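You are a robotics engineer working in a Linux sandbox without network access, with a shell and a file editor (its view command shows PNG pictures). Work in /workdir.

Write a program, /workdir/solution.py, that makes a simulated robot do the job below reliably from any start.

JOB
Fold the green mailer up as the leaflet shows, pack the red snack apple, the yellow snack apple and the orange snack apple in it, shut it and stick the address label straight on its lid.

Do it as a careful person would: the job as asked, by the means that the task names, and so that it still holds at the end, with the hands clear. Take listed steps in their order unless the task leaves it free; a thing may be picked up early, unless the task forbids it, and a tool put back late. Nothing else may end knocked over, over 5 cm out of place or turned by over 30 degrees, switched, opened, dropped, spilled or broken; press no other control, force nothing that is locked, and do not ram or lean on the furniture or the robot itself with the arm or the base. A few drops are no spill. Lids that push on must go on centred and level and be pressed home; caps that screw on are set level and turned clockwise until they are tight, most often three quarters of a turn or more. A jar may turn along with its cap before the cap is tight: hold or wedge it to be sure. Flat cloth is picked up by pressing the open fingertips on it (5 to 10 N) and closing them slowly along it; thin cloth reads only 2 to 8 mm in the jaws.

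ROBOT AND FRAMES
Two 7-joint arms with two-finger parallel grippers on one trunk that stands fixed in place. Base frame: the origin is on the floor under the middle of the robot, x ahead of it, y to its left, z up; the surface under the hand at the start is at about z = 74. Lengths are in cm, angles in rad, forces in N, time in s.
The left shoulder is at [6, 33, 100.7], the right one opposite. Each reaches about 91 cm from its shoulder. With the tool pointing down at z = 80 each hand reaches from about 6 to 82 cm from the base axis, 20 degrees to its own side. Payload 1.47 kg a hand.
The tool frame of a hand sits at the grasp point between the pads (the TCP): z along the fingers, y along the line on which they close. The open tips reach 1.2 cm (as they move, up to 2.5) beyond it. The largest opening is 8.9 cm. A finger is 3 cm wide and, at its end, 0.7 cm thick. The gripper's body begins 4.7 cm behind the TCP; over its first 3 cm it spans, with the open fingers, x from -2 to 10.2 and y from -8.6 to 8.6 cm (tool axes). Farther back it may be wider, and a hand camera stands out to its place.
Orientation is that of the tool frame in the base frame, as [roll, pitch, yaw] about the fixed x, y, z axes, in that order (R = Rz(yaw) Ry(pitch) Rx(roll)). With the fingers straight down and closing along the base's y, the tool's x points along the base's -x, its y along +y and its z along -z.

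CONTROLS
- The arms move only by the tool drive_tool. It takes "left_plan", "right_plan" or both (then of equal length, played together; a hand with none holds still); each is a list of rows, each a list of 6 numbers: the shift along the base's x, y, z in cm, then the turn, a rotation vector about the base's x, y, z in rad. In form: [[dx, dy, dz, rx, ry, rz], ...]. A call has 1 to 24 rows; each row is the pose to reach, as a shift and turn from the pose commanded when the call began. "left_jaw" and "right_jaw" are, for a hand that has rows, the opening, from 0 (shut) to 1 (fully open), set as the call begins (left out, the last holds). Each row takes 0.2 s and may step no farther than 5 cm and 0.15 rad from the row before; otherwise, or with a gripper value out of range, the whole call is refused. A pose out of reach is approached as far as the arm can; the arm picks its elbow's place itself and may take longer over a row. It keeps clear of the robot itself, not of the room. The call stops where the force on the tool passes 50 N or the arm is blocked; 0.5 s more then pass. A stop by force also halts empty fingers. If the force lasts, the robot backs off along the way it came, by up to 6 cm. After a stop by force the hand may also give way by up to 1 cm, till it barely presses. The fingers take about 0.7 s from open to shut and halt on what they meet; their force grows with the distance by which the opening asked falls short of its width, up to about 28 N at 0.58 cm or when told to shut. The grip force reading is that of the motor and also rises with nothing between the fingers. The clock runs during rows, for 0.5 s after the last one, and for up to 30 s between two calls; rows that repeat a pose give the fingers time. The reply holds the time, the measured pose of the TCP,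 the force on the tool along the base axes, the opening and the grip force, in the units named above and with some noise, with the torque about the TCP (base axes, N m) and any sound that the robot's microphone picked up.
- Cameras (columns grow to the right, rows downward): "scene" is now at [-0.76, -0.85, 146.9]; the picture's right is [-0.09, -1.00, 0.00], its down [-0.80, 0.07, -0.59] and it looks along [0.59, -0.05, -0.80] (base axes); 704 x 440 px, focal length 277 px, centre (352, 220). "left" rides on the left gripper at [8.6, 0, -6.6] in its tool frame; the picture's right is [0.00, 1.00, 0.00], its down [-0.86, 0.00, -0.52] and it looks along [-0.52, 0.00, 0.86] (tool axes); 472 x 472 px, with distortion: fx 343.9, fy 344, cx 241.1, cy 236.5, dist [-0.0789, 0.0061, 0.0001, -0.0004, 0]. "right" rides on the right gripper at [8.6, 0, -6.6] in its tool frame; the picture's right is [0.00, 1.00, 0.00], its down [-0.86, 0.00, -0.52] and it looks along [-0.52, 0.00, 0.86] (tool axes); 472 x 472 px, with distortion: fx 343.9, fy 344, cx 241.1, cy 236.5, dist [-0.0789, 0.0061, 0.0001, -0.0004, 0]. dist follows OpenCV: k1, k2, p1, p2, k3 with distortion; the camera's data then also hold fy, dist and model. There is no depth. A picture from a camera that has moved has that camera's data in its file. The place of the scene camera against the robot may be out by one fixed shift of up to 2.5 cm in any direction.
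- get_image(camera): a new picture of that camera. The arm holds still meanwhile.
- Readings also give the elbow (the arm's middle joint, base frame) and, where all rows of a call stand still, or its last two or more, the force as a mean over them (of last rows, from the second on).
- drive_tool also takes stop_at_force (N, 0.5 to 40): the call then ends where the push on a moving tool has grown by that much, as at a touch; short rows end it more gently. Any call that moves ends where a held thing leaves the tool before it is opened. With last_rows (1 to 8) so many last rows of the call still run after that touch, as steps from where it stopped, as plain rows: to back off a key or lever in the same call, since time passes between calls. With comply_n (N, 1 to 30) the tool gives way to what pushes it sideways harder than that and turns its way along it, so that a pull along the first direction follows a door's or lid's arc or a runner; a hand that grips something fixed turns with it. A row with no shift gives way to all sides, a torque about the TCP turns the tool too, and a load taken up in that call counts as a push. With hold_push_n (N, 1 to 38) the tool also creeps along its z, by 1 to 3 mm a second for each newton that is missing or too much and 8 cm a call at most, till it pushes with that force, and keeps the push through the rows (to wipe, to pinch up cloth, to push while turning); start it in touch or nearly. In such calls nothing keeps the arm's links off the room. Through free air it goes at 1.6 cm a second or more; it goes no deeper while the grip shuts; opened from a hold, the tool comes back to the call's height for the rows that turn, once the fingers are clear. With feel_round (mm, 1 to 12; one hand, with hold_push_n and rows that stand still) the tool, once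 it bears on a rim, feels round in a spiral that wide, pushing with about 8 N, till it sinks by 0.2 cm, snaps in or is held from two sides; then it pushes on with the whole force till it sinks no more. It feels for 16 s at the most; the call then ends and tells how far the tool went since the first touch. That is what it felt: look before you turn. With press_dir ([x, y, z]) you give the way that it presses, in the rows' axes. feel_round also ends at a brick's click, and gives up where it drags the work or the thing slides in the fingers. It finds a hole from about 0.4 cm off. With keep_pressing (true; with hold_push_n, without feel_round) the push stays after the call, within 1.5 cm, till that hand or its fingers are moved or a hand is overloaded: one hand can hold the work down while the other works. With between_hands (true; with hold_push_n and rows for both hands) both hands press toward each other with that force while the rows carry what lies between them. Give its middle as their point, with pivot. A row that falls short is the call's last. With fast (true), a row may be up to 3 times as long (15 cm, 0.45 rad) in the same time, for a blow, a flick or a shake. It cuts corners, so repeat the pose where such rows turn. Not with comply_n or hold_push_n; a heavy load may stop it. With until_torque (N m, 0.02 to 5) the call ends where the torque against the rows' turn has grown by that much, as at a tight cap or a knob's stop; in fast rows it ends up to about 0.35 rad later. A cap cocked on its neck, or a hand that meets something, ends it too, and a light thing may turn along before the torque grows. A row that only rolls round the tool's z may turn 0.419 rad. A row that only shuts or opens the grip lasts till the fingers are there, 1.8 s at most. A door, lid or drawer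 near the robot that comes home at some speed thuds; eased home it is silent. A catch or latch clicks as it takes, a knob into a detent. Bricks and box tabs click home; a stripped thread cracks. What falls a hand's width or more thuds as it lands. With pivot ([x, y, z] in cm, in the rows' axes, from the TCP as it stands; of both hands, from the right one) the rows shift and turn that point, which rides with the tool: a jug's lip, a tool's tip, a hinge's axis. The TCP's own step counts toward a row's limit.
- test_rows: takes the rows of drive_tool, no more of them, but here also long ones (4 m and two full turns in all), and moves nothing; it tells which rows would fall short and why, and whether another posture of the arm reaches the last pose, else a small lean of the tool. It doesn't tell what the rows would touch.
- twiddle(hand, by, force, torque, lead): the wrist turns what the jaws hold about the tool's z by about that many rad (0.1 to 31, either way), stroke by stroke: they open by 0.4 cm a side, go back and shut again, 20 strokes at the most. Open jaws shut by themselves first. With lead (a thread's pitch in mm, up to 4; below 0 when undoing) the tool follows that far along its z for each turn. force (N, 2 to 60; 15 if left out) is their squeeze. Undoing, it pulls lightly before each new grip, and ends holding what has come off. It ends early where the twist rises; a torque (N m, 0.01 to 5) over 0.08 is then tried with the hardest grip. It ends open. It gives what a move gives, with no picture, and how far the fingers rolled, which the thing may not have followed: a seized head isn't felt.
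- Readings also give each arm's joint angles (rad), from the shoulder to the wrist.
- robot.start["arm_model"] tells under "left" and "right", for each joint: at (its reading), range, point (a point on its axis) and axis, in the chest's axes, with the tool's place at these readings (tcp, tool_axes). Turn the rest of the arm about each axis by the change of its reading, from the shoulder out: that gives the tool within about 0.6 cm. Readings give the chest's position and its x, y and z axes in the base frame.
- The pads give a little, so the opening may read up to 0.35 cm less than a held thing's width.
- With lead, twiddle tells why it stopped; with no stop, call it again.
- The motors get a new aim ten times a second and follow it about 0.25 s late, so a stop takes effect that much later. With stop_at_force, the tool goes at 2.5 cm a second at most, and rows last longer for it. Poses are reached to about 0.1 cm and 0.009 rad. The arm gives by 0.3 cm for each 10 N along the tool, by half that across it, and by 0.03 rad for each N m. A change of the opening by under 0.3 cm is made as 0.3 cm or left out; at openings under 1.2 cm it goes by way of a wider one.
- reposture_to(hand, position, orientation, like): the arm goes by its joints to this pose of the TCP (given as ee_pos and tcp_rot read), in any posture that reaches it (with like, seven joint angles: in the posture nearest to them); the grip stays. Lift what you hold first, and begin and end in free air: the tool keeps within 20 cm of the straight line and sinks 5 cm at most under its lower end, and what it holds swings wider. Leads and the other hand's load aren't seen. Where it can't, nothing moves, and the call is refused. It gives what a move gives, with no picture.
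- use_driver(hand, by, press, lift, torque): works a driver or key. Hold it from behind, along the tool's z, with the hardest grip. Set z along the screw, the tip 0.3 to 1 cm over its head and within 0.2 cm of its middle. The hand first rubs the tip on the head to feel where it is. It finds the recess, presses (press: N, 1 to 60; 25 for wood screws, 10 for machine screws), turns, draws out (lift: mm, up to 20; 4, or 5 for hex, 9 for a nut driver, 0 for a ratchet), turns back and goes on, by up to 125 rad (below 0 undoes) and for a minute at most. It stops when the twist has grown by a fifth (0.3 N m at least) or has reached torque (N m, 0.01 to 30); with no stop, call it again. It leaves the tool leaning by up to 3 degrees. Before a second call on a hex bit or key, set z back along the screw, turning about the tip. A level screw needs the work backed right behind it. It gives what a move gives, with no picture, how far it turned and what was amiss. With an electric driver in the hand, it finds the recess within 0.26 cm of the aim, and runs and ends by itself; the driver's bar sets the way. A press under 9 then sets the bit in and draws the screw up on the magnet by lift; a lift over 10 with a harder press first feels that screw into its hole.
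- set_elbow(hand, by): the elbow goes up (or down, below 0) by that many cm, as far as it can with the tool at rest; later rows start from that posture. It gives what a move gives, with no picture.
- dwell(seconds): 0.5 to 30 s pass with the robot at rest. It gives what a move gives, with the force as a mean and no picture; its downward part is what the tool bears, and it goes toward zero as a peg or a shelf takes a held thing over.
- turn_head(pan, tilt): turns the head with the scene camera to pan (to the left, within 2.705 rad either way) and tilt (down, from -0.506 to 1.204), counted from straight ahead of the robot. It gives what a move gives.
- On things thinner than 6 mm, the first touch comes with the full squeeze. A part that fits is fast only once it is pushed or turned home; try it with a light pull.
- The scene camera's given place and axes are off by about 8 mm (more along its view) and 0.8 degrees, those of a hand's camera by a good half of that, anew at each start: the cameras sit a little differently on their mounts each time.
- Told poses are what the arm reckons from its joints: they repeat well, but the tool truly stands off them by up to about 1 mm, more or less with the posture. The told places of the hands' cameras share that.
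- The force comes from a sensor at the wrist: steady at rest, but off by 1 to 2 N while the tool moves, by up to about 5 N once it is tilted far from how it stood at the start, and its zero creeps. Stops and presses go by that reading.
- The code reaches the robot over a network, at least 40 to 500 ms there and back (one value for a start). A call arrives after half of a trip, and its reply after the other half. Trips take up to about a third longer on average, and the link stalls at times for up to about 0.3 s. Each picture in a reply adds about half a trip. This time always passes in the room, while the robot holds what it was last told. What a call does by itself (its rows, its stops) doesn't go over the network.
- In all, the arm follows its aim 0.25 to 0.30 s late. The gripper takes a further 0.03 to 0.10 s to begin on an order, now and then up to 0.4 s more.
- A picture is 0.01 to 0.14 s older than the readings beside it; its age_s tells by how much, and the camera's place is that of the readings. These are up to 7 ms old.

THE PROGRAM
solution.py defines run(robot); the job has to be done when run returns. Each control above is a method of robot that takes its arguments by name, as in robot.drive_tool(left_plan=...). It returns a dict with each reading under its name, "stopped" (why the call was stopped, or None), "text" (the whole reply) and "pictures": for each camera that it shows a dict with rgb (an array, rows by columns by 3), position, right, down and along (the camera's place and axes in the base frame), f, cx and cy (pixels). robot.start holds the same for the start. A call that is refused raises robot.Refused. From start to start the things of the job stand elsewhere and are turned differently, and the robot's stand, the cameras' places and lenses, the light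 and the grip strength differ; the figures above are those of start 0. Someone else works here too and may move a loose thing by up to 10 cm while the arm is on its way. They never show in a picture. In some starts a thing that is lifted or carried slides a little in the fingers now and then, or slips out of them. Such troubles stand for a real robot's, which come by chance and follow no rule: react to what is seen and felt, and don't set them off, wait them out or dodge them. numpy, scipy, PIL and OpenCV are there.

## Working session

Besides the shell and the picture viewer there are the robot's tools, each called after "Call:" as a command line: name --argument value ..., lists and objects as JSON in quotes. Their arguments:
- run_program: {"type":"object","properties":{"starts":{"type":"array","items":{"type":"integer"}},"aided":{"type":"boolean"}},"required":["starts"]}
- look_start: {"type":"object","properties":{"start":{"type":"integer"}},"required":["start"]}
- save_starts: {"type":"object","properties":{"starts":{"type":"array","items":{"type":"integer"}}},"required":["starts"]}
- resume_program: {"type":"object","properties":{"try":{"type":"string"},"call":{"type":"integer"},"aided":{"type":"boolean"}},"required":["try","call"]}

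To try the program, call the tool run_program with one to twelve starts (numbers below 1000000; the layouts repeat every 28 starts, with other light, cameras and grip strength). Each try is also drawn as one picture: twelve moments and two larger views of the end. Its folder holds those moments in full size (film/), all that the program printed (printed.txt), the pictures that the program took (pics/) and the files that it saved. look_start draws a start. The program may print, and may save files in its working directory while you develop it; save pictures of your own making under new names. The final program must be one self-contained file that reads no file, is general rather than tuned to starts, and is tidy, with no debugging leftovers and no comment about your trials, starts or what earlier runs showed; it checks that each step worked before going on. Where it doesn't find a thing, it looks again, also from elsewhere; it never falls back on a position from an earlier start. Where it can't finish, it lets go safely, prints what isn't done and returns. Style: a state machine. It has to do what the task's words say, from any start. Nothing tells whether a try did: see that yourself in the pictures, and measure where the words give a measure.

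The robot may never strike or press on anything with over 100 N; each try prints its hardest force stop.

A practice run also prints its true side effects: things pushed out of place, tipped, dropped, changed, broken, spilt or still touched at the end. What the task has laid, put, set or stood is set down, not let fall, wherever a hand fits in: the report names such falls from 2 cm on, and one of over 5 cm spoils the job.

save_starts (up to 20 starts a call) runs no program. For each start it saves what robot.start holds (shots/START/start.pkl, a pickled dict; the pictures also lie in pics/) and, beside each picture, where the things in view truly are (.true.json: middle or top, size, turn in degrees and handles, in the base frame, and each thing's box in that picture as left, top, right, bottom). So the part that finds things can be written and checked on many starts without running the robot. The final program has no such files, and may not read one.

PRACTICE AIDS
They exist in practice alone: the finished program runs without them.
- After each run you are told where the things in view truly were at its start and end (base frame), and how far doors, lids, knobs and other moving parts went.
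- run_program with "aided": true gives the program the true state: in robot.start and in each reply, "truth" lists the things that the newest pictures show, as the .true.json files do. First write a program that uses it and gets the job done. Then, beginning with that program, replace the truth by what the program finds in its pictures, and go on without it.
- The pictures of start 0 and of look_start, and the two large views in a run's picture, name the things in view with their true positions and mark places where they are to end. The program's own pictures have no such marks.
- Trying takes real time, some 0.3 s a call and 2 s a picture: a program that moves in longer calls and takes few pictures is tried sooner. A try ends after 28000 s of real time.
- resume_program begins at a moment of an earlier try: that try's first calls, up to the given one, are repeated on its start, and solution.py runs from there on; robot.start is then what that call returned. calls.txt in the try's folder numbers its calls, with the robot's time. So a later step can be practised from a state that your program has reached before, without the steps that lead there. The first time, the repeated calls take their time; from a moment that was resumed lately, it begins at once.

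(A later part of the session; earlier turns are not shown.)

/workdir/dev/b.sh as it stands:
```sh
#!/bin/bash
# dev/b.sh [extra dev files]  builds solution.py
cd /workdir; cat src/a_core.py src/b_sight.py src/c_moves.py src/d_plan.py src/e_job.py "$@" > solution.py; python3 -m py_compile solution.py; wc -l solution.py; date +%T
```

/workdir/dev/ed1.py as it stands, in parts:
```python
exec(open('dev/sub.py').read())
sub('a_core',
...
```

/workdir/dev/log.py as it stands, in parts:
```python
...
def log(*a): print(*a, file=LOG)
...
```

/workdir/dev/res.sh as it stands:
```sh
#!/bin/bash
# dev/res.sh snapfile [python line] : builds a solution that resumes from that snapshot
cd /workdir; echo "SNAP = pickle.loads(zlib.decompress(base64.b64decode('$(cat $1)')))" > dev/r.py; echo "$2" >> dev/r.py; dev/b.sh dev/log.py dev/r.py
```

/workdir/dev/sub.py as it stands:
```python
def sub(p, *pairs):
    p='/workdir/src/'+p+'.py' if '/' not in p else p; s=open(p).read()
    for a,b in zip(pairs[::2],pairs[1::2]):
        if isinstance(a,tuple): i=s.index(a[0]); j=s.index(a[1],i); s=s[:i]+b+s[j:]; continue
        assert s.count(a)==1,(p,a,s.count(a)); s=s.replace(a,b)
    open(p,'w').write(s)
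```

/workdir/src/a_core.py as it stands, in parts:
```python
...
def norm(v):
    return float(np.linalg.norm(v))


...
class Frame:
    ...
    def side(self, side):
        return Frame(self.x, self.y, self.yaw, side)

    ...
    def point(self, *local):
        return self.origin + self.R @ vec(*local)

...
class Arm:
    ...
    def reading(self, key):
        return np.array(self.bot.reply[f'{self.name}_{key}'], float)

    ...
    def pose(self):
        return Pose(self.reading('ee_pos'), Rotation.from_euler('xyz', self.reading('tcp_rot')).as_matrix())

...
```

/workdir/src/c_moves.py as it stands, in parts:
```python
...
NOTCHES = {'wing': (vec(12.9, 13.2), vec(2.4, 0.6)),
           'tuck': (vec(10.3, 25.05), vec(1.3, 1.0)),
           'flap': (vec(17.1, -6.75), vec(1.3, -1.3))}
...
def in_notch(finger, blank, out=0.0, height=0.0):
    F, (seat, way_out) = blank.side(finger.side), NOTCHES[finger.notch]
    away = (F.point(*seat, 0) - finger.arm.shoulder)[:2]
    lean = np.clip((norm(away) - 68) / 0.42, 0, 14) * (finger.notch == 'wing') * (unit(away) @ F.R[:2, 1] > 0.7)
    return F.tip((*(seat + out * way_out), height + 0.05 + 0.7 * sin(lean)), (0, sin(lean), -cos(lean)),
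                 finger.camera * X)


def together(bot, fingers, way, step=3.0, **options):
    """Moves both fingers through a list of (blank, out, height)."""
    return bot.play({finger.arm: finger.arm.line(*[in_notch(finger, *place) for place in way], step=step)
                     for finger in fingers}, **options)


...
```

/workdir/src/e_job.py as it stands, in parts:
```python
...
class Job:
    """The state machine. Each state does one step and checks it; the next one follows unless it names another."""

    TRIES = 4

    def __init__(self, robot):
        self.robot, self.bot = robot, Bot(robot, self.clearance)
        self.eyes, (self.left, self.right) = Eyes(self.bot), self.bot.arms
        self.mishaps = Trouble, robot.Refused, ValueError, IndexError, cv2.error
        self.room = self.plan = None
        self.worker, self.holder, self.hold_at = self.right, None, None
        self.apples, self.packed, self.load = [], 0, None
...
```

```bash
cd /workdir; grep -vE " pic |dwell" runs/054_start74/log.txt | sed -E 's/  +/ /g; s/\[ /[/g; s/mm .*//' | cut -c1-300
```

```text
 78 189s stand_aside/untwist R [-15.65 14.09 38.6 ] F[0 0 0] g0.0 J[1.4 0.3 -1.7 1.5 0.3 1.7 -0.3] E[13 -26 129]
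 79 190s set_elbow r [-15.61 14.1 38.56] F[0 0 0] g0.0 J[1.4 0.2 -1.7 1.5 0.2 1.6 -0.3] E[12 -29 130]
 80 193s reposture_to r [-15.63 14.08 38.55] F[0 0 -1] g0.0 J[0.3 -0. -0.4 1.5 -0. 1.6 -0.1] E[11 -34 130]
 81 195s stand_aside/untwist R [-11.04 28.51 38.53] F[0 0 -1] g0.0 J[0.2 -0.5 -0.3 2. -0.1 1.7 0. ] E[-4 -37 128]
== slide call 81 t=195 apples [[55.0, -57.5], [39.0, -57.5], [47.0, -59.5]]
 84 203s approach/poise_at_notches/travel L [14.88 13.69 9.08] F[0 0 0] g0.0 J[0.3 0.5 0.6 1.8 -0.4 0.9 -0.2] E[22 25 124] R [-14.76 13.79 9.05] F[0 0 0] g0.0 J[0.1 0.1 -0.2 2.2 0. 0.8 1.1] E[15 -33 129]
SEE 87 (60.59,-18.69,108.0) err [-0.27 -0.13 0.2 ] 0.0 tilt 0 
 88 205s slide/steer_blank L [14.85 13.69 2.06] F[0 0 1] g0.0 J[0.3 0.6 0.6 1.9 -0.5 0.8 -0.1] E[25 24 122] R [-14.82 13.7 2.15] F[0 0 0] g0.0 J[0.1 0.3 -0.2 2.3 0.1 0.6 1.1] E[19 -33 127]
 89 208s slide/steer_blank L [14.86 13.76 0.18] F[0 0 0] g0.0 J[0.3 0.7 0.6 1.9 -0.5 0.8 -0.1] E[25 23 121] R [-14.8 13.7 0.19] F[0 0 0] g0.0 J[0.1 0.3 -0.2 2.3 0.1 0.5 1.1] E[21 -33 127]
 90 210s slide/steer_blank L [13.03 13.18 -0.05] F[5 1 8] g0.0 J[0.4 0.7 0.5 1.8 -0.5 0.8 -0.1] E[26 22 120] R [-13.08 13.23 -0.02] F[-4 1 6] g0.0 J[0.1 0.3 -0.2 2.3 0.1 0.5 1.1] E[20 -32 127]
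 91 214s slide/steer_blank L [9.04 26.25 -0.06] F[5 -3 9] g0.0 J[0.7 0.7 0.5 1.8 -0.4 0.8 0.5] E[22 17 120] R [-14.86 16.26 -0.01] F[0 6 10] g0.0 J[0. 0.3 -0.1 2.4 0.1 0.5 0.7] E[19 -33 127]
 92 215s slide/steer_blank L [10.49 27.57 0.14] F[0 -1 0] g0.0 J[0.7 0.6 0.5 1.8 -0.4 0.8 0.5] E[21 18 121] R [-16.82 15.84 0.12] F[0 0 -1] g0.0 J[-0. 0.3 -0.1 2.3 0.1 0.5 0.7] E[20 -34 127]
 93 216s slide/steer_blank L [10.54 27.5 9.03] F[0 -1 -1] g0.0 J[0.6 0.5 0.6 1.8 -0.3 0.9 0.5] E[19 20 124] R [-16.77 15.91 8.98] F[0 1 0] g0.0 J[0. 0.1 -0.1 2.3 0. 0.8 0.7] E[14 -34 129]
SEE 96 (51.18,-19.42,130.8) err [-0.2 -0.11 0.2 ] 0.2 tilt 0 
 97 220s stand_aside/travel/travel L [52.84 -26.82 38.6 ] F[-1 -1 0] g0.0 J[0. -0.5 -0.1 2. -0.1 1.7 -0.1] E[-4 34 129]
 98 222s stand_aside/travel/travel R [-4.76 23.01 38.55] F[0 0 -1] g0.0 J[0.1 -0.5 -0.2 2. -0.1 1.7 -0.1] E[-4 -35 129]
 99 226s approach/poise_at_notches/travel L [18.19 -7.9 9.05] F[0 0 0] g0.0 J[0.4 0.3 0.3 2. -0.1 0.8 -0.1] E[18 26 127] R [-11.31 25.9 9.03] F[0 0 -1] g0.0 J[-0.1 -0.2 -0.2 2.6 -0.1 0.7 0.6] E[4 -34 130]
SEE 102 (51.29,-19.37,131.0) err [-0.18 0. 0.2 ] 0.0 tilt 0 
 103 229s slide/steer_blank L [18.23 -7.88 2.05] F[0 0 0] g0.0 J[0.4 0.4 0.3 2.1 -0.2 0.7 -0. ] E[21 24 125] R [-11.3 25.96 2.08] F[0 0 0] g0.0 J[-0.1 -0. -0.2 2.7 -0. 0.5 0.5] E[11 -35 130]
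 104 231s slide/steer_blank L [18.2 -7.83 0.18] F[0 0 0] g0.0 J[0.5 0.5 0.3 2.1 -0.2 0.6 -0. ] E[22 24 124] R [-11.31 25.86 0.19] F[0 0 0] g0.0 J[-0.1 0.1 -0.2 2.7 0. 0.4 0.5] E[13 -35 130]
 105 233s slide/steer_blank L [17.17 -6.95 -0.08] F[3 -4 8] g0.0 J[0.5 0.5 0.2 2. -0.2 0.6 0. ] E[22 23 124] R [-10.43 25.09 0. ] F[-3 2 6] g0.0 J[-0.1 0.1 -0.2 2.7 0. 0.4 0.5] E[13 -35 130]
 106 238s slide/steer_blank L [19.16 17.77 -0.29] F[0 0 0] g0.0 J[1.1 0.5 0.1 2. -0.1 0.7 1.6] E[14 16 124] R [-20.64 4.26 -0.01] F[-1 5 9] g0.0 J[-0.1 0.6 0. 1.9 -0.1 0.7 -0.4] E[26 -35 122]
 107 239s slide/steer_blank L [20.52 18.38 0.17] F[0 0 0] g0.0 J[1.1 0.5 0.1 2. -0.1 0.6 1.6] E[14 16 124] R [-21.71 3.53 0.07] F[0 0 0] g0.0 J[-0.1 0.6 0. 1.8 -0. 0.7 -0.4] E[27 -36 122]
 108 241s slide/steer_blank L [20.55 18.36 9.04] F[1 0 0] g0.0 J[1.1 0.3 0.1 2. -0.1 0.8 1.6] E[12 21 127] R [-21.66 3.61 9.06] F[0 0 -1] g0.0 J[-0.1 0.4 0.1 1.8 -0. 0.9 -0.4] E[23 -35 125]
SEE 111 (44.05,-17.18,198.5) err [0.12 0.19 0.2 ] 0.5 tilt 0 
 112 245s stand_aside/travel/travel L [-10.77 -54.76 38.52] F[0 0 0] g0.0 J[0.8 -0.7 -0.6 2. -0.3 1.7 0.2] E[-3 45 126]
 114 249s stand_aside/travel/travel R [13.38 17.54 38.56] F[0 0 0] g0.0 J[-0.2 -0.5 0. 2. 0. 1.7 -0.2] E[-4 -31 129]
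 115 253s approach/poise_at_notches/travel L [-18.15 -7.66 9.09] F[0 0 0] g0.0 J[0.9 0.8 -0.4 1.3 0.3 1.1 -2.4] E[22 16 119] R [11.37 25.88 9.08] F[0 0 0] g0.0 J[-0.7 -0.1 0.4 2.5 0.1 0.7 2.4] E[8 -32 130]
SEE 118 (44.09,-17.23,198.3) err [0.14 0.13 0.2 ] 0.7 tilt 0 
 119 256s slide/steer_blank L [-18.22 -7.67 2.11] F[-1 0 0] g0.0 J[0.9 0.9 -0.4 1.4 0.4 1. -2.4] E[23 15 116] R [11.38 25.78 2.08] F[0 0 0] g0.0 J[-0.7 0.1 0.4 2.6 -0.1 0.5 2.5] E[12 -36 130]
 120 257s slide/steer_blank L [-18.17 -7.69 0.2 ] F[-1 0 0] g0.0 J[0.9 0.9 -0.4 1.4 0.4 0.9 -2.4] E[24 14 116] R [11.42 25.82 0.17] F[0 0 0] g0.0 J[-0.7 0.1 0.4 2.6 -0.1 0.4 2.6] E[14 -37 129]
 121 259s slide/steer_blank L [-17.26 -6.7 -0.05] F[-2 -2 4] g0.0 J[0.9 0.9 -0.4 1.4 0.4 0.9 -2.4] E[24 14 115] R [10.39 25.21 -0.01] F[4 3 7] g0.0 J[-0.7 0.1 0.4 2.6 -0.1 0.4 2.6] E[14 -37 129]
 122 261s slide/steer_blank L [-10.7 -11.89 -0.05] F[-4 2 6] g0.0 J[1.1 0.7 -0.5 1.8 0.4 0.8 -2. ] E[18 15 121] R [3.34 27.64 -0.02] F[6 0 10] g0.0 J[-0.7 0.3 0.4 2.3 -0.2 0.5 2.4] E[18 -40 127]
 123 263s slide/steer_blank L [-11.12 -13.3 0.2 ] F[-1 0 0] g0.0 J[1.1 0.6 -0.5 1.8 0.4 0.8 -2.1] E[18 15 121] R [3.96 28.68 0.14] F[0 0 0] g0.0 J[-0.7 0.3 0.4 2.3 -0.2 0.5 2.3] E[18 -40 127]
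 124 264s slide/steer_blank L [-11.11 -13.29 9.09] F[0 0 0] g0.0 J[1.1 0.5 -0.6 1.8 0.3 0.9 -2. ] E[16 18 125] R [4.02 28.69 9.08] F[0 0 0] g0.0 J[-0.7 0.1 0.4 2.3 -0.1 0.8 2.2] E[13 -37 129]
SEE 127 (41.80,-18.57,219.0) err [0.16 0.04 0.2 ] -0.0 tilt 0 
 128 269s stand_aside/travel/travel L [-31.86 -46.9 38.61] F[-1 0 0] g0.0 J[0.6 -0.6 -0.5 2. -0.3 1.7 0.1] E[-3 42 128]
 129 273s stand_aside/travel/travel R [16.04 12.09 38.61] F[0 0 -1] g0.0 J[-0.4 -0.5 0.1 2. 0.1 1.7 -0.2] E[-3 -29 129]
 130 277s approach/poise_at_notches/travel L [-14.88 13.85 9.46] F[0 1 0] g0.0 J[0.8 1.1 -0. 0.8 0.1 1.1 -1.7] E[27 14 110] R [14.84 13.65 9.07] F[0 0 0] g0.0 J[-0.9 -0.4 0.8 2.7 0.4 0.8 2. ] E[4 -25 129]
SEE 134 (41.77,-18.61,219.2) err [0.11 0.03 0.2 ] -0.2 tilt 0 
 135 281s slide/steer_blank L [-14.79 13.66 2.21] F[0 0 0] g0.0 J[0.8 1.1 -0. 0.9 0.1 0.9 -1.7] E[27 13 109] R [14.84 13.65 2.07] F[0 0 0] g0.0 J[-1.1 -0.1 0.9 2.7 0.2 0.5 2.2] E[10 -31 130]
 136 282s slide/steer_blank L [-14.82 13.72 0.46] F[-1 0 0] g0.0 J[0.7 1.2 -0. 0.9 0.1 0.9 -1.7] E[27 13 108] R [14.87 13.7 0.22] F[0 0 0] g0.0 J[-1.1 0. 0.9 2.7 -0. 0.4 2.3] E[11 -34 130]
 137 284s slide/steer_blank L [-13. 13.21 0.04] F[-2 0 3] g0.0 J[0.8 1.1 -0.1 1. 0.1 0.8 -1.7] E[26 13 109] R [13.1 13.57 -0.02] F[7 1 13] g0.0 J[-1.1 0.1 0.9 2.7 -0.2 0.4 2.5] E[12 -36 130]
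 138 286s slide/steer_blank L [-13.28 11.8 0.11] F[0 0 3] g0.0 J[0.8 1. -0.1 1.1 0.1 0.7 -1.6] E[25 13 111] R [12.37 14.14 -0.01] F[1 1 0] g0.0 J[-1.1 0.1 0.9 2.7 -0.2 0.4 2.4] E[13 -37 129] STOP stopped in row 5 (right hand): the force on the tool passed its limit at 50 N (the reading
TROUBLE slide stopped in row 5 (right hand): the force on the tool passed its limit at 50 N (the readings are from after the stop); the commanded pose is now the measured one
 139 288s back_off/grip L [-13.25 11.82 0.45] F[0 -1 5] g3.04 J[0.8 1. -0.1 1.1 0.1 0.7 -1.6] E[25 13 111]
 140 290s back_off L [-12.98 9.4 13.55] F[0 0 0] g3.0 J[0.8 0.8 -0.1 1.2 0.1 0.9 -1.6] E[23 16 118]
 141 296s back_off/grip R [12.32 14.23 0.12] F[1 0 7] g3.07 J[-1.1 0.1 0.9 2.7 -0.2 0.4 2.4] E[13 -37 129]
 142 298s back_off R [12.38 14.13 13.89] F[0 0 0] g3.0 J[-0.9 -0.4 0.8 2.5 0.4 1. 1.9] E[4 -23 129]
 143 303s stand_aside/travel/travel L [-32. -46.8 38.32] F[0 0 0] g3.0 J[0.5 -0.6 -0.4 2. -0.2 1.7 0.1] E[-4 40 128]
 145 308s stand_aside/travel/travel R [16. 12.06 38.53] F[0 0 0] g3.0 J[-0.4 -0.5 0.2 2. 0.1 1.7 -0.3] E[-3 -28 129]
SEE 146 (40.64,-18.62,226.1) err [0.15 0.09 0.2 ] -0.1 tilt 0 
 147 312s lookout/travel/travel R [18.07 -3. 16.96] F[0 0 0] g0.0 J[-0.8 -1.4 0.7 2.8 0.7 1.6 1.8] E[-12 -11 111]
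SEE 149 (40.64,-18.77,226.2) err [0.04 -0.01 0.2 ] -0.2 tilt 0 
 150 317s stand_aside/travel/travel R [16.4 10.62 38.51] F[0 0 0] g0.0 J[-0.4 -0.5 0.2 2. 0.1 1.7 -0.3] E[-3 -28 129]
== slide call 150 t=317 apples [[55.0, -57.5], [39.0, -57.5], [47.0, -59.5]]
 153 323s approach/poise_at_notches/travel L [-14.8 13.64 9.39] F[0 0 0] g0.0 J[0.7 0.9 0. 1.1 -0. 0.9 -1.6] E[25 16 115] R [14.85 13.71 8.99] F[0 0 0] g0.0 J[-0.9 -0.3 0.7 2.6 0.3 0.8 1.9] E[6 -27 130]
SEE 157 (40.66,-18.75,226.2) err [0.08 -0.01 0.2 ] -0.2 tilt 0 
 158 326s slide/steer_blank L [-14.87 13.71 2.23] F[0 0 0] g0.0 J[0.7 1. 0. 1.1 -0. 0.8 -1.6] E[26 15 112] R [14.81 13.61 2.08] F[0 1 0] g0.0 J[-1. -0. 0.8 2.7 0.1 0.5 2.1] E[11 -33 130]
 159 328s slide/steer_blank L [-14.87 13.74 0.34] F[0 0 0] g0.0 J[0.7 1. 0. 1.1 -0. 0.7 -1.6] E[27 15 111] R [14.81 13.61 0.2 ] F[0 0 0] g0.0 J[-1. 0.1 0.8 2.7 -0.1 0.4 2.2] E[12 -36 130]
 160 330s slide/steer_blank L [-13.04 13.28 0.03] F[-3 1 3] g0.0 J[0.7 1. 0. 1.2 -0.1 0.7 -1.5] E[26 14 112] R [13.06 13.41 0. ] F[5 1 10] g0.0 J[-1. 0.1 0.8 2.7 -0.2 0.4 2.4] E[13 -36 129]
 161 331s slide/steer_blank L [-10.79 10.56 0.26] F[-1 -1 2] g0.0 J[0.8 1. -0. 1.2 -0. 0.8 -1.4] E[25 13 113] R [14.48 12.2 0.01] F[0 0 0] g0.0 J[-1. 0. 0.8 2.7 -0.1 0.4 2.2] E[12 -35 130] STOP stopped in row 7 (right hand): the force on the tool passed its limit at 50 N (the reading
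TROUBLE slide stopped in row 7 (right hand): the force on the tool passed its limit at 50 N (the readings are from after the stop); the commanded pose is now the measured one
 162 333s back_off/grip L [-10.74 10.72 0.41] F[0 0 4] g3.0 J[0.8 1. -0. 1.2 -0. 0.8 -1.4] E[25 13 112]
 163 334s back_off L [-10.84 9.22 13.9 ] F[0 0 -1] g3.0 J[0.8 0.8 0. 1.2 -0. 1.1 -1.4] E[23 16 118]
 164 340s back_off/grip R [14.4 12.31 0.15] F[0 0 6] g3.07 J[-1. 0. 0.8 2.7 -0.1 0.4 2.2] E[12 -35 130]
 165 342s back_off R [14.45 12.3 13.94] F[0 0 -1] g3.0 J[-0.8 -0.5 0.7 2.6 0.3 1. 1.8] E[2 -24 129]
 166 346s stand_aside/travel/travel L [-38.45 -41.82 38.36] F[0 0 0] g3.0 J[0.4 -0.6 -0.3 2. -0.2 1.7 0.1] E[-4 39 128]
 168 351s stand_aside/travel/travel R [16.4 10.75 38.45] F[0 0 -1] g3.0 J[-0.3 -0.5 0.1 2. 0.1 1.7 -0.2] E[-3 -29 129]
SEE 169 (37.65,-18.98,230.1) err [0.06 0.11 0.2 ] -0.1 tilt 0 
 170 356s lookout/travel/travel R [18.05 -2.93 16.95] F[0 0 0] g0.0 J[-0.7 -1.4 0.6 2.9 0.6 1.6 1.7] E[-13 -12 110]
SEE 172 (37.66,-19.14,230.3) err [-0.06 0.01 0.2 ] -0.3 tilt 0 
 173 360s stand_aside/travel/travel R [14.93 11.63 38.53] F[0 0 -1] g0.0 J[-0.3 -0.5 0.1 2. 0.1 1.7 -0.2] E[-3 -30 129]
== slide call 173 t=360 apples [[55.0, -57.5], [39.0, -57.5], [47.0, -59.5]]
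 176 365s approach/poise_at_notches/travel L [-14.82 13.67 9.06] F[0 0 0] g0.0 J[0.7 0.9 0.1 1.1 -0.1 1. -1.5] E[25 15 115] R [14.83 13.73 9.02] F[0 0 -1] g0.0 J[-0.8 -0.3 0.6 2.7 0.3 0.8 1.9] E[4 -27 130]
SEE 179 (37.67,-19.06,230.1) err [0.01 0.05 0.2 ] -0.1 tilt 0 
 180 367s slide/steer_blank L [-14.92 13.69 2.14] F[0 0 0] g0.0 J[0.7 1. 0.1 1.1 -0.1 0.9 -1.4] E[26 15 113] R [14.84 13.76 1.99] F[0 0 0] g0.0 J[-0.9 -0.1 0.7 2.7 0.1 0.5 2. ] E[10 -32 130]
 181 369s slide/steer_blank L [-14.92 13.72 0.31] F[0 0 0] g0.0 J[0.7 1. 0.1 1.1 -0.1 0.9 -1.4] E[26 15 112] R [14.82 13.69 0.16] F[0 0 0] g0.0 J[-0.9 0. 0.7 2.7 -0. 0.4 2.1] E[11 -34 130]
 182 371s slide/steer_blank L [-13.09 13.31 -0.01] F[-2 0 4] g0.0 J[0.7 1. 0.1 1.2 -0.1 0.9 -1.4] E[26 14 112] R [13.09 13.54 0. ] F[7 2 10] g0.0 J[-0.9 0. 0.7 2.7 -0.1 0.4 2.2] E[12 -35 130]
 183 373s slide/steer_blank L [-10.59 13.86 0.16] F[0 -2 4] g0.0 J[0.8 1. 0. 1.2 -0.1 0.8 -1.2] E[25 13 112] R [14.91 16.82 0. ] F[0 1 1] g0.0 J[-0.9 0.1 0.7 2.6 -0.2 0.4 2. ] E[13 -37 129] STOP stopped in row 7 (right hand): the force on the tool passed its limit at 50 N (the reading
TROUBLE slide stopped in row 7 (right hand): the force on the tool passed its limit at 50 N (the readings are from after the stop); the commanded pose is now the measured one
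 184 374s back_off/grip L [-10.59 13.92 0.36] F[-1 -1 6] g3.04 J[0.8 1. 0. 1.2 -0.1 0.8 -1.3] E[25 13 112]
 185 377s back_off L [-10.51 12.18 13.9 ] F[0 1 0] g3.0 J[0.8 0.8 0.1 1.2 -0.1 1. -1.3] E[22 16 118]
 186 378s back_off/grip R [14.83 16.85 0.14] F[1 0 5] g3.07 J[-0.9 0.1 0.7 2.6 -0.2 0.4 2. ] E[13 -37 129]
 187 380s back_off R [14.93 16.84 13.92] F[0 0 -1] g3.0 J[-0.9 -0.3 0.6 2.5 0.3 0.9 1.7] E[4 -26 130]
 188 383s stand_aside/travel/travel L [-43.49 -37.2 38.48] F[0 0 0] g3.0 J[0.3 -0.6 -0.3 2. -0.2 1.7 0. ] E[-4 38 128]
 190 388s stand_aside/travel/travel R [14.94 11.56 38.44] F[0 0 0] g3.0 J[-0.4 -0.5 0.2 2. 0.1 1.7 -0.2] E[-3 -28 129]
SEE 191 (37.09,-22.18,237.3) err [0.18 0.12 0.2 ] -0.3 tilt 0 
 192 392s lookout/travel/travel R [17.99 -3.01 16.92] F[0 0 0] g0.0 J[-0.8 -1.3 0.5 2.9 0.5 1.5 1.5] E[-10 -12 114]
SEE 194 (37.12,-22.32,237.5) err [0.08 0.03 0.2 ] -0.5 tilt 0 
 195 396s stand_aside/travel/travel R [13.29 8.37 38.54] F[0 0 0] g0.0 J[-0.4 -0.5 0.1 2. 0.1 1.7 -0.2] E[-3 -29 129]
== slide call 195 t=396 apples [[55.0, -57.5], [39.0, -57.5], [47.0, -59.5]]
 198 402s approach/poise_at_notches/travel L [-14.87 13.78 9.37] F[0 0 0] g0.0 J[0.7 0.9 0.1 1.1 -0.1 1. -1.3] E[25 15 116] R [14.81 13.59 9.03] F[0 0 0] g0.0 J[-0.8 -0.2 0.6 2.6 0.2 0.7 1.7] E[6 -29 130]
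SEE 202 (37.13,-22.30,237.4) err [0.1 0.03 0.2 ] -0.4 tilt 0 
 203 405s slide/steer_blank L [-14.86 13.74 2.28] F[-1 0 0] g0.0 J[0.7 1. 0.1 1.2 -0.1 0.9 -1.3] E[26 15 113] R [14.85 13.73 1.98] F[0 0 0] g0.0 J[-0.9 0. 0.6 2.6 -0. 0.5 1.9] E[12 -35 130]
 204 407s slide/steer_blank L [-14.82 13.66 0.22] F[0 0 0] g0.0 J[0.7 1. 0.1 1.2 -0.1 0.9 -1.3] E[26 14 112] R [14.83 13.76 0.19] F[0 0 0] g0.0 J[-0.9 0.1 0.6 2.6 -0.1 0.4 2. ] E[13 -36 130]
 205 409s slide/steer_blank L [-13.01 13.25 0.01] F[-4 0 6] g0.0 J[0.8 1. 0.1 1.2 -0.1 0.9 -1.3] E[26 14 112] R [13.07 13.51 0. ] F[6 1 10] g0.0 J[-0.8 0.1 0.6 2.6 -0.2 0.4 2.1] E[13 -37 129]
 206 412s slide/steer_blank L [-19.55 6.55 -0.04] F[2 2 7] g0.0 J[0.7 0.8 0. 1.5 -0. 0.9 -0.8] E[24 17 117] R [2.11 20.48 -0.01] F[7 -4 15] g0.0 J[-0.7 0.5 0.6 2.2 -0.5 0.6 1.9] E[21 -41 125]
 207 414s slide/steer_blank L [-21.69 5.64 -0.04] F[0 0 0] g0.0 J[0.7 0.8 -0. 1.5 0. 0.8 -0.9] E[24 17 118] R [3.38 21.8 0.15] F[0 0 0] g0.0 J[-0.7 0.5 0.6 2.2 -0.5 0.6 1.8] E[21 -42 125]
 208 415s slide/steer_blank L [-21.58 5.72 8.92] F[0 0 1] g0.0 J[0.7 0.6 -0. 1.5 0. 1. -0.9] E[22 19 121] R [3.34 21.78 9. ] F[0 0 0] g0.0 J[-0.8 0.2 0.8 2.2 -0.2 0.8 1.7] E[16 -38 128]
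SEE 211 (40.11,-22.17,270.5) err [0.03 -0.01 0.2 ] -0.5 tilt 0 
== back wall call 211 t=415 apples [[55.0, -57.5], [39.0, -57.5], [47.0, -59.5]]
END 212 415.0
```

View /workdir/runs/054_start74/film.png

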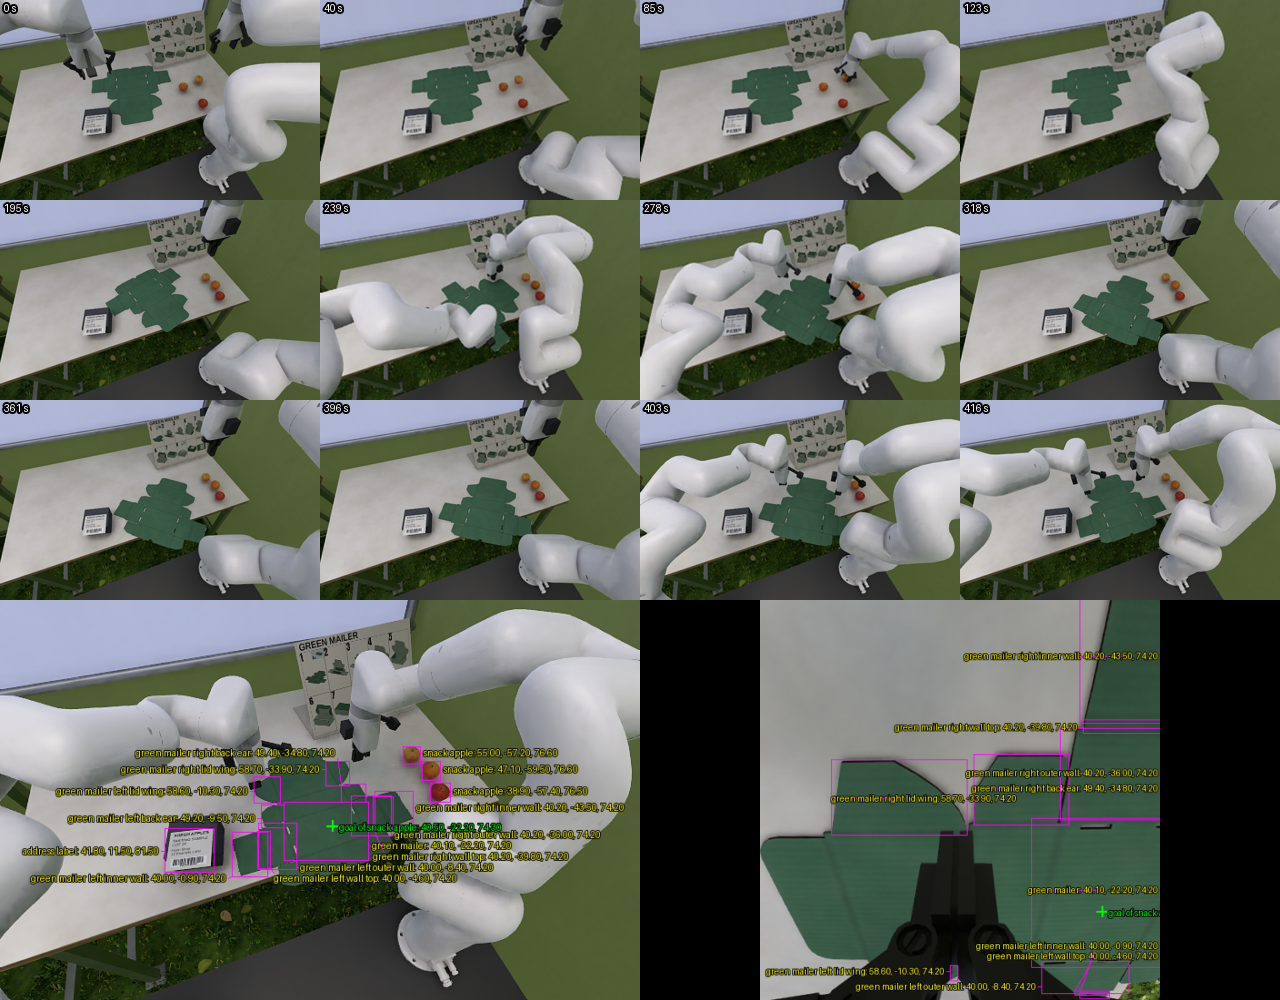

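```bash
cd /workdir; cat > /tmp/ed.py <<'E'
exec(open('dev/sub.py').read())
sub('c_moves', '''    F, (seat, way_out) = blank.side(finger.side), NOTCHES[finger.notch]
    away = (F.point(*seat, 0) - finger.arm.shoulder)[:2]
''', '''    """A finger's pose at its notch. An arm that is folded up presses less, as it digs in when it slides."""
    F, (seat, way_out) = blank.side(finger.side), NOTCHES[finger.notch]
    away = (F.point(*seat, 0) - finger.arm.shoulder)[:2]
    height = max(height, np.interp(norm(away), (36, 50), (-0.2, -0.4)))
''')
sub('e_job', 'TRIES = 4', 'TRIES = 6')
E
python3 /tmp/ed.py; ls runs/054_start74; dev/res.sh runs/054_start74/snap_150_slide.txt "STOP_AT=('back wall',)"
```

```text
calls.txt
film
film.png
log.txt
pics
printed.txt
snap_081_slide.txt
snap_150_slide.txt
snap_173_slide.txt
snap_195_slide.txt
snap_211_back_wall.txt
solution.py
tracks.pkl
2476 solution.py
20:19:22
```

Call:
resume_program --try "054_start74" --call 150 --aided true

```text
start 74: the program ran to its end; ended at 506 s after 108 calls; force stops 5, the hardest at 50 N; side effects: none; picture: runs/055_start74/film.png
truly, at the start (base frame, cm): green mailer middle [70.0, -12.4, 74.1], turned 82.0 degrees; snack apple middle [37.7, -45.4, 76.5], turned 63.0 degrees; green mailer inside top [69.6, -12.4, 74.3], turned 82.0 degrees; snack apple middle [54.8, -51.9, 76.6], turned -42.0 degrees; snack apple middle [52.5, -40.2, 76.6], turned 176.0 degrees; address label middle [41.8, 11.5, 81.5], turned -102.0 degrees; label feeder middle [45.0, 10.8, 77.7], turned -102.0 degrees; green mailer right lid wing middle [53.3, 1.9, 74.1], turned to 0.0 degrees (shut 90.0, open 0.0); green mailer tuck flap middle [42.9, -8.5, 74.1], turned to -0.0 degrees (shut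 90.0, open 0.0); green mailer lid middle [51.7, -9.8, 74.1], turned to -0.0 degrees (shut 90.0, open 0.0); green mailer right back ear middle [62.7, 1.4, 74.1], turned to 0.0 degrees (shut 90.0, open 0.0); green mailer back wall middle [60.8, -11.1, 74.1], turned to -0.0 degrees (shut 90.0, open 0.0); green mailer right outer wall middle [72.0, 1.2, 74.1], turned to -0.0 degrees (shut 90.0, open 0.0); green mailer right wall top middle [72.5, 5.0, 74.1], turned to 0.0 degrees (shut 90.0, open 0.0); green mailer left lid wing middle [50.0, -21.4, 74.1], turned to 0.0 degrees (shut 90.0, open 0.0); green mailer right inner wall middle [73.1, 8.7, 74.1], turned to 0.0 degrees (shut 90.0, open 0.0)
truly, at the end (base frame, cm): green mailer middle [40.4, -20.8, 74.2], turned -90.0 degrees; snack apple middle [38.9, -57.4, 76.5], turned 47.0 degrees; green mailer inside top [40.8, -20.8, 74.3], turned -90.0 degrees; snack apple middle [55.0, -57.2, 76.6], turned -47.0 degrees; snack apple middle [47.1, -59.5, 76.6], turned 92.0 degrees; address label middle [41.8, 11.5, 81.5], turned -102.0 degrees; green mailer left back ear middle [49.6, -8.2, 74.2], turned to -0.0 degrees (shut 90.0, open 0.0); green mailer right back ear middle [49.7, -33.4, 74.2], turned to 0.0 degrees (shut 90.0, open 0.0); green mailer left lid wing middle [58.9, -9.0, 74.2], turned to 0.0 degrees (shut 90.0, open 0.0); green mailer right lid wing middle [59.0, -32.5, 74.2], turned to 0.0 degrees (shut 90.0, open 0.0); green mailer right wall top middle [40.5, -38.4, 74.2], turned to -0.2 degrees (shut 90.0, open 0.0); green mailer left outer wall middle [40.4, -7.0, 74.2], turned to -0.0 degrees (shut 90.0, open 0.0); green mailer right outer wall middle [40.5, -34.6, 74.2], turned to 0.1 degrees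 (shut 90.0, open 0.0); green mailer left wall top middle [40.4, -3.3, 74.2], turned to 0.0 degrees (shut 90.0, open 0.0); green mailer back wall middle [49.8, -20.8, 74.2], turned to -0.0 degrees (shut 90.0, open 0.0); green mailer right inner wall middle [40.5, -42.2, 74.2], turned to 0.1 degrees (shut 90.0, open 0.0)
truly, parts that move: green mailer right lid wing turns from 90 (shut) to 0 (open) degrees: 0 at the start, -0.1 to 0.1 on the way, 0 at the end; green mailer tuck flap turns from 90 (shut) to 0 (open) degrees: -0 at the start, -0 to -0 on the way, 0 at the end; green mailer lid turns from 90 (shut) to 0 (open) degrees: -0 at the start, -0 to 0.2 on the way, 0 at the end; green mailer right back ear turns from 90 (shut) to 0 (open) degrees: 0 at the start, 0 to 0 on the way, 0 at the end; green mailer back wall turns from 90 (shut) to 0 (open) degrees: -0 at the start, -0.2 to -0 on the way, -0 at the end; green mailer right outer wall turns from 90 (shut) to 0 (open) degrees: -0 at the start, -0.2 to 0.1 on the way, 0.1 at the end; green mailer right wall top turns from 90 (shut) to 0 (open) degrees: 0 at the start, -0.4 to 0 on the way, -0.2 at the end; green mailer left lid wing turns from 90 (shut) to 0 (open) degrees: 0 at the start, -0.1 to 0.1 on the way, 0 at the end
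slide: stopped in row 7 (right hand): the force on the tool passed its limit at 50 N (the readings are from after the stop); the commanded pose is now the measured one
slide: stopped in row 4 (right hand): the force on the tool passed its limit at 50 N (the readings are from after the stop); the commanded pose is now the measured one
slide: stopped in row 5 (right hand): the force on the tool passed its limit at 50 N (the readings are from after the stop); the commanded pose is now the measured one
slide: stopped in row 6 (right hand): the force on the tool passed its limit at 50 N (the readings are from after the stop); the commanded pose is now the measured one
The mailer is folded, packed, shut and labelled.
```

```bash
cd /workdir; grep -vE " pic |dwell" runs/055_start74/log.txt | sed -E 's/  +/ /g; s/\[ /[/g; s/mm .*//; s/ E\[[^]]*\]//g' | cut -c1-260 | head -40
```

```text
== slide call 150 t=0 apples [[55.0, -57.5], [39.0, -57.5], [47.0, -59.5]]
 153 344s approach/poise_at_notches/travel L [-14.8 13.67 9.39] F[0 1 0] g0.0 J[0.7 0.9 0. 1.1 -0. 0.9 -1.6] R [14.82 13.66 8.99] F[0 0 0] g0.0 J[-0.9 -0.3 0.8 2.6 0.3 0.8 1.9]
SEE 157 (40.67,-18.76,226.2) err [0.07 -0.02 0.2 ] -0.2 tilt 0 
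 158 348s slide/steer_blank L [-14.87 13.71 2.27] F[-1 0 0] g0.0 J[0.7 1. 0. 1.1 -0. 0.8 -1.6] R [14.86 13.65 2.06] F[0 0 0] g0.0 J[-1. -0. 0.8 2.7 0. 0.5 2.1]
 159 349s slide/steer_blank L [-14.86 13.67 0.32] F[0 0 0] g0.0 J[0.7 1. 0. 1.1 -0. 0.7 -1.6] R [14.89 13.68 0.18] F[0 0 0] g0.0 J[-1. 0.1 0.8 2.7 -0.1 0.4 2.3]
 160 352s slide/steer_blank L [-12.99 13.2 0.04] F[-2 1 3] g0.0 J[0.7 1. 0. 1.2 -0.1 0.7 -1.5] R [12.99 13.25 -0.01] F[2 0 3] g0.0 J[-1. 0.1 0.8 2.7 -0.2 0.4 2.4]
 161 353s slide/steer_blank L [-10.92 10.18 0.22] F[-1 -1 3] g0.0 J[0.8 1. -0. 1.2 -0. 0.9 -1.4] R [14.51 12.77 0. ] F[0 0 1] g0.0 J[-1. 0.1 0.8 2.7 -0.1 0.4 2.2] STOP stopped in row 7 (right hand): the force on the tool passed its limit at 50 N (the reading
TROUBLE slide stopped in row 7 (right hand): the force on the tool passed its limit at 50 N (the readings are from after the stop); the commanded pose is now the measured one
 162 355s back_off/grip L [-10.94 10.22 0.36] F[0 0 5] g3.04 J[0.8 1. -0. 1.2 -0. 0.9 -1.4]
 163 356s back_off L [-10.97 9.03 13.94] F[0 1 0] g3.0 J[0.8 0.8 0. 1.1 -0. 1.1 -1.4]
 164 358s back_off/grip R [14.42 12.89 0.12] F[0 0 5] g3.07 J[-1. 0.1 0.8 2.7 -0.1 0.4 2.2]
 165 359s back_off R [14.51 12.74 13.91] F[0 0 0] g3.0 J[-0.9 -0.4 0.7 2.6 0.3 1. 1.8]
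 166 364s stand_aside/travel/travel L [-38.56 -41.87 38.4 ] F[0 0 0] g3.0 J[0.4 -0.6 -0.4 2. -0.2 1.7 0.1]
 168 369s stand_aside/travel/travel R [16.42 10.65 38.52] F[0 0 0] g3.0 J[-0.4 -0.5 0.1 2. 0.1 1.7 -0.2]
SEE 169 (37.43,-18.97,232.4) err [0.12 0.06 0.2 ] -0.4 tilt 0 
 170 373s lookout/travel/travel R [18.01 -3.01 16.95] F[0 0 0] g0.0 J[-0.7 -1.4 0.6 2.9 0.6 1.6 1.6]
SEE 172 (37.42,-19.12,232.6) err [-0.01 -0.03 0.2 ] -0.6 tilt 0 
 173 378s stand_aside/travel/travel R [15.19 11.13 38.5 ] F[0 0 -1] g0.0 J[-0.3 -0.5 0.1 2. 0.1 1.7 -0.2]
== slide call 173 t=378 apples [[55.0, -57.5], [39.0, -57.5], [47.0, -59.5]]
 176 383s approach/poise_at_notches/travel L [-14.8 13.7 9.13] F[0 0 0] g0.0 J[0.7 0.9 0.1 1.1 -0.1 1.1 -1.4] R [14.82 13.63 9.06] F[0 0 0] g0.0 J[-0.8 -0.3 0.7 2.7 0.3 0.8 1.8]
SEE 179 (37.46,-19.06,232.5) err [0.07 -0.02 0.2 ] -0.5 tilt 0 
 180 385s slide/steer_blank L [-14.76 13.61 2.21] F[0 1 0] g0.0 J[0.7 1. 0.1 1.1 -0.1 0.9 -1.4] R [14.79 13.61 2.02] F[0 0 0] g0.0 J[-0.9 -0.1 0.7 2.7 0.1 0.5 2. ]
 181 388s slide/steer_blank L [-14.78 13.55 0.23] F[0 0 0] g0.0 J[0.7 1. 0.1 1.2 -0.1 0.9 -1.4] R [14.78 13.62 0.21] F[0 0 0] g0.0 J[-0.9 0. 0.7 2.7 -0. 0.4 2.1]
 182 390s slide/steer_blank L [-13. 13.24 -0.02] F[-3 1 5] g0.0 J[0.7 1. 0.1 1.2 -0.1 0.9 -1.4] R [12.95 13.28 -0.04] F[4 1 6] g0.0 J[-0.9 0.1 0.7 2.7 -0.1 0.4 2.2]
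 183 391s slide/steer_blank L [-13.43 12.45 -0.04] F[-2 -2 4] g0.0 J[0.7 1. 0.1 1.2 -0.1 0.9 -1.3] R [12.1 14.11 0.01] F[-1 1 1] g0.0 J[-0.9 0.1 0.7 2.7 -0.2 0.4 2.2] STOP stopped in row 4 (right hand): the force on the tool passed its limit at 50 N (the readi
TROUBLE slide stopped in row 4 (right hand): the force on the tool passed its limit at 50 N (the readings are from after the stop); the commanded pose is now the measured one
 184 392s back_off/grip L [-13.25 12.65 0.24] F[-1 0 6] g3.04 J[0.7 1. 0.1 1.2 -0.1 0.9 -1.3]
 185 394s back_off L [-13.35 11.83 13.87] F[-1 0 0] g3.0 J[0.7 0.8 0.1 1.1 -0.1 1.2 -1.3]
 186 395s back_off/grip R [12.14 14.17 0.18] F[0 0 6] g3.07 J[-0.9 0.1 0.7 2.7 -0.2 0.4 2.1]
 187 397s back_off R [12.19 14. 13.91] F[0 0 0] g3.0 J[-0.8 -0.4 0.6 2.5 0.3 0.9 1.8]
 188 401s stand_aside/travel/travel L [-44.94 -34.87 38.46] F[0 0 0] g3.0 J[0.3 -0.5 -0.3 2. -0.2 1.7 0. ]
 190 406s stand_aside/travel/travel R [15.42 11.13 38.57] F[0 0 0] g3.0 J[-0.3 -0.5 0.1 2. 0.1 1.7 -0.2]
SEE 191 (37.13,-19.12,236.9) err [0.17 0.07 0.2 ] 0.1 tilt 0 
 192 410s lookout/travel/travel R [18.2 -3.04 16.9 ] F[0 0 0] g0.0 J[-0.7 -1.3 0.6 2.9 0.5 1.5 1.6]
SEE 195 (37.14,-19.27,237.0) err [0.05 -0.02 0.2 ] -0.0 tilt 0 
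 196 416s stand_aside/travel/travel R [15.77 10.04 38.57] F[0 0 0] g0.0 J[-0.3 -0.5 0.1 2. 0. 1.7 -0.2]
== slide call 196 t=416 apples [[55.0, -57.5], [39.0, -57.5], [47.0, -59.5]]
 199 420s approach/poise_at_notches/travel L [-14.77 13.62 9.1 ] F[0 0 0] g0.0 J[0.7 0.9 0.1 1.1 -0.1 1.2 -1.3] R [14.75 13.65 9.1 ] F[0 0 0] g0.0 J[-0.8 -0.3 0.6 2.6 0.2 0.7 1.8]
SEE 202 (37.16,-19.18,236.8) err [0.13 0.02 0.2 ] 0.2 tilt 0 
 203 423s slide/steer_blank L [-14.78 13.66 2.18] F[0 0 0] g0.0 J[0.7 1. 0.1 1.1 -0.1 1. -1.3] R [14.78 13.61 2.06] F[0 0 0] g0.0 J[-0.8 -0. 0.6 2.7 0. 0.5 2. ]
```

```bash
cd /workdir; cat > /tmp/x.py <<'E'
def steer_blank(bot, fingers, way):
    together(bot, fingers, [(way[0], 0.8, 2)])
    together(bot, fingers, [(way[0], 0.8, 0.15)], step=0.4, stop_at_force=8)
    together(bot, fingers, [(way[0], 0.7, -0.4), (way[0], 0, -0.4)], step=0.4)
    for frame in way[1:13]:
        together(bot, fingers, [(frame, 0, -0.4)], step=5)
        log('   ', bot.right.pose.p, bot.right.force, bot.right.reading('joint angles'), bot.right.reading('moment'))
    raise SystemExit
DEV_TRIES = 1
E
dev/res.sh runs/054_start74/snap_150_slide.txt "$(cat /tmp/x.py)"
```

```text
2484 solution.py
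20:29:29
```

Call:
resume_program --try "054_start74" --call 150 --aided true

```text
start 74: the program ran to its end; ended at 377 s after 27 calls; force stops 1, the hardest at 50 N; side effects: none; picture: runs/056_start74/film.png
truly, at the start (base frame, cm): green mailer middle [70.0, -12.4, 74.1], turned 82.0 degrees; snack apple middle [37.7, -45.4, 76.5], turned 63.0 degrees; green mailer inside top [69.6, -12.4, 74.3], turned 82.0 degrees; snack apple middle [54.8, -51.9, 76.6], turned -42.0 degrees; snack apple middle [52.5, -40.2, 76.6], turned 176.0 degrees; address label middle [41.8, 11.5, 81.5], turned -102.0 degrees; label feeder middle [45.0, 10.8, 77.7], turned -102.0 degrees; green mailer right lid wing middle [53.3, 1.9, 74.1], turned to 0.0 degrees (shut 90.0, open 0.0); green mailer tuck flap middle [42.9, -8.5, 74.1], turned to -0.0 degrees (shut 90.0, open 0.0); green mailer lid middle [51.7, -9.8, 74.1], turned to -0.0 degrees (shut 90.0, open 0.0); green mailer right back ear middle [62.7, 1.4, 74.1], turned to 0.0 degrees (shut 90.0, open 0.0); green mailer back wall middle [60.8, -11.1, 74.1], turned to -0.0 degrees (shut 90.0, open 0.0); green mailer right outer wall middle [72.0, 1.2, 74.1], turned to -0.0 degrees (shut 90.0, open 0.0); green mailer right wall top middle [72.5, 5.0, 74.1], turned to 0.0 degrees (shut 90.0, open 0.0); green mailer left lid wing middle [50.0, -21.4, 74.1], turned to 0.0 degrees (shut 90.0, open 0.0); green mailer right inner wall middle [73.1, 8.7, 74.1], turned to 0.0 degrees (shut 90.0, open 0.0)
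truly, at the end (base frame, cm): green mailer middle [37.8, -19.1, 74.2], turned -130.0 degrees; snack apple middle [38.9, -57.4, 76.5], turned 47.0 degrees; green mailer inside top [38.1, -19.4, 74.3], turned -130.0 degrees; snack apple middle [55.0, -57.2, 76.6], turned -47.0 degrees; snack apple middle [47.1, -59.5, 76.6], turned 92.0 degrees; address label middle [41.8, 11.5, 81.5], turned -102.0 degrees; green mailer right back ear middle [36.7, -34.7, 74.2], turned to -0.1 degrees (shut 90.0, open 0.0); green mailer right lid wing middle [44.4, -40.1, 74.2], turned to -0.1 degrees (shut 90.0, open 0.0); green mailer right outer wall middle [28.9, -29.7, 74.2], turned to -0.2 degrees (shut 90.0, open 0.0); green mailer right wall top middle [26.5, -32.6, 74.1], turned to -0.4 degrees (shut 90.0, open 0.0); green mailer right inner wall middle [24.1, -35.4, 74.1], turned to 0.0 degrees (shut 90.0, open 0.0); green mailer back wall middle [45.0, -25.1, 74.2], turned to -0.3 degrees (shut 90.0, open 0.0); green mailer lid middle [52.0, -31.0, 74.2], turned to 0.3 degrees (shut 90.0, open 0.0)
truly, parts that move: green mailer right lid wing turns from 90 (shut) to 0 (open) degrees: 0 at the start, -0.1 to 0 on the way, -0.1 at the end; green mailer tuck flap turns from 90 (shut) to 0 (open) degrees: -0 at the start, -0 to -0 on the way, 0 at the end; green mailer lid turns from 90 (shut) to 0 (open) degrees: -0 at the start, -0 to 0.4 on the way, 0.3 at the end; green mailer right back ear turns from 90 (shut) to 0 (open) degrees: 0 at the start, -0.1 to 0 on the way, -0.1 at the end; green mailer back wall turns from 90 (shut) to 0 (open) degrees: -0 at the start, -0.3 to -0 on the way, -0.3 at the end; green mailer right outer wall turns from 90 (shut) to 0 (open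) degrees: -0 at the start, -0.2 to -0 on the way, -0.2 at the end; green mailer right wall top turns from 90 (shut) to 0 (open) degrees: 0 at the start, -0.4 to 0 on the way, -0.4 at the end; green mailer left lid wing turns from 90 (shut) to 0 (open) degrees: 0 at the start, 0 to 0.1 on the way, 0.1 at the end
slide: stopped in row 1 (right hand): the force on the tool passed its limit at 50 N (the readings are from after the stop); the commanded pose is now the measured one
Not done: slide, back wall, front wall, right ears, left ears, left flap, left latch, right flap, right latch, place, pack, right wing, left wing, tuck, crease, shut, peel, stick, smooth
```

```bash
cd /workdir; grep -vE " pic |dwell" runs/056_start74/log.txt | sed -E 's/  +/ /g; s/\[ /[/g; s/mm .*//; s/ E\[[^]]*\]//g; s/ J\[[^]]*\]//g' | cut -c1-200 | head -40
```

```text
== slide call 150 t=0 apples [[55.0, -57.5], [39.0, -57.5], [47.0, -59.5]]
 153 343s approach/poise_at_notches/travel L [-14.77 13.73 9.3 ] F[0 0 0] g0.0 R [14.82 13.61 9. ] F[0 0 0] g0.0
SEE 156 (40.66,-18.77,226.2) err [0.06 -0.02 0.2 ] -0.2 tilt 0 
 157 345s slide/steer_blank L [-14.77 13.65 2.31] F[0 0 0] g0.0 R [14.86 13.62 2.01] F[0 0 0] g0.0
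 158 346s slide/steer_blank L [-14.81 13.7 0.49] F[0 0 0] g0.0 R [14.83 13.65 0.13] F[0 0 0] g0.0
 159 348s slide/steer_blank L [-12.91 13.21 0.02] F[-2 1 2] g0.0 R [13.04 13.31 -0.01] F[4 1 6] g0.0
 160 349s slide/steer_blank L [-12.25 12.62 0.09] F[-2 1 2] g0.0 R [13.42 12.78 -0.02] F[-2 2 4] g0.0
 [40.59 -37.3 76.42] [2.7 0.1 4. ] [-0.97 0.08 0.82 2.69 -0.15 0.4 2.32] [0.01 -0.01 0.01]
 161 350s slide/steer_blank L [-11.56 12.18 0.27] F[-2 1 4] g0.0 R [14.14 12.22 0. ] F[-3 1 5] g0.0
 [39.68 -37.43 76.44] [3.1 1.1 4.8] [-0.98 0.04 0.84 2.72 -0.09 0.39 2.26] [-0.03 0.07 0. ]
 162 351s slide/steer_blank L [-10.8 11.56 0.25] F[-2 1 5] g0.0 R [14.86 11.66 0.01] F[-3 2 4] g0.0
 [38.78 -37.57 76.45] [3.1 1. 4.5] [-0.99 0.01 0.84 2.75 -0.02 0.38 2.21] [-0.03 0.02 0.01]
 163 352s slide/steer_blank L [-10.84 10.94 0.23] F[0 2 6] g0.0 R [14.76 12.05 -0.02] F[2 -5 12] g0.0
 [39.14 -37.76 76.42] [-5. 1.9 11.7] [-0.99 0.03 0.84 2.73 -0.06 0.39 2.18] [0.03 0.11 0.05]
 164 353s slide/steer_blank L [-10.91 10.48 0.26] F[-1 0 3] g0.0 R [14.62 12.32 0.01] F[0 0 0] g0.0 STOP stopped in row 1 (right hand): the force on the tool passed its limit at 50 N (the reading
TROUBLE slide stopped in row 1 (right hand): the force on the tool passed its limit at 50 N (the readings are from after the stop); the commanded pose is now the measured one
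 165 354s back_off/grip L [-10.9 10.66 0.43] F[0 0 4] g3.0
 166 356s back_off L [-10.89 9.1 13.94] F[-1 0 0] g3.0
 167 357s back_off/grip R [14.55 12.39 0.12] F[0 0 5] g3.07
 168 359s back_off R [14.56 12.37 13.95] F[0 0 0] g3.0
 169 363s stand_aside/travel/travel L [-38.47 -41.78 38.41] F[0 0 0] g3.0
 171 368s stand_aside/travel/travel R [16.4 10.65 38.5 ] F[0 0 0] g3.0
SEE 172 (37.81,-18.94,229.9) err [0.13 0.09 0.2 ] 0.1 tilt 0 
 173 373s lookout/travel/travel R [17.97 -3.02 16.89] F[0 0 0] g0.0
SEE 175 (37.83,-19.07,230.0) err [0.04 -0. 0.2 ] -0.0 tilt 0 
 176 377s stand_aside/travel/travel R [15.07 11.47 38.6 ] F[0 0 0] g0.0
END 177 377.0
```

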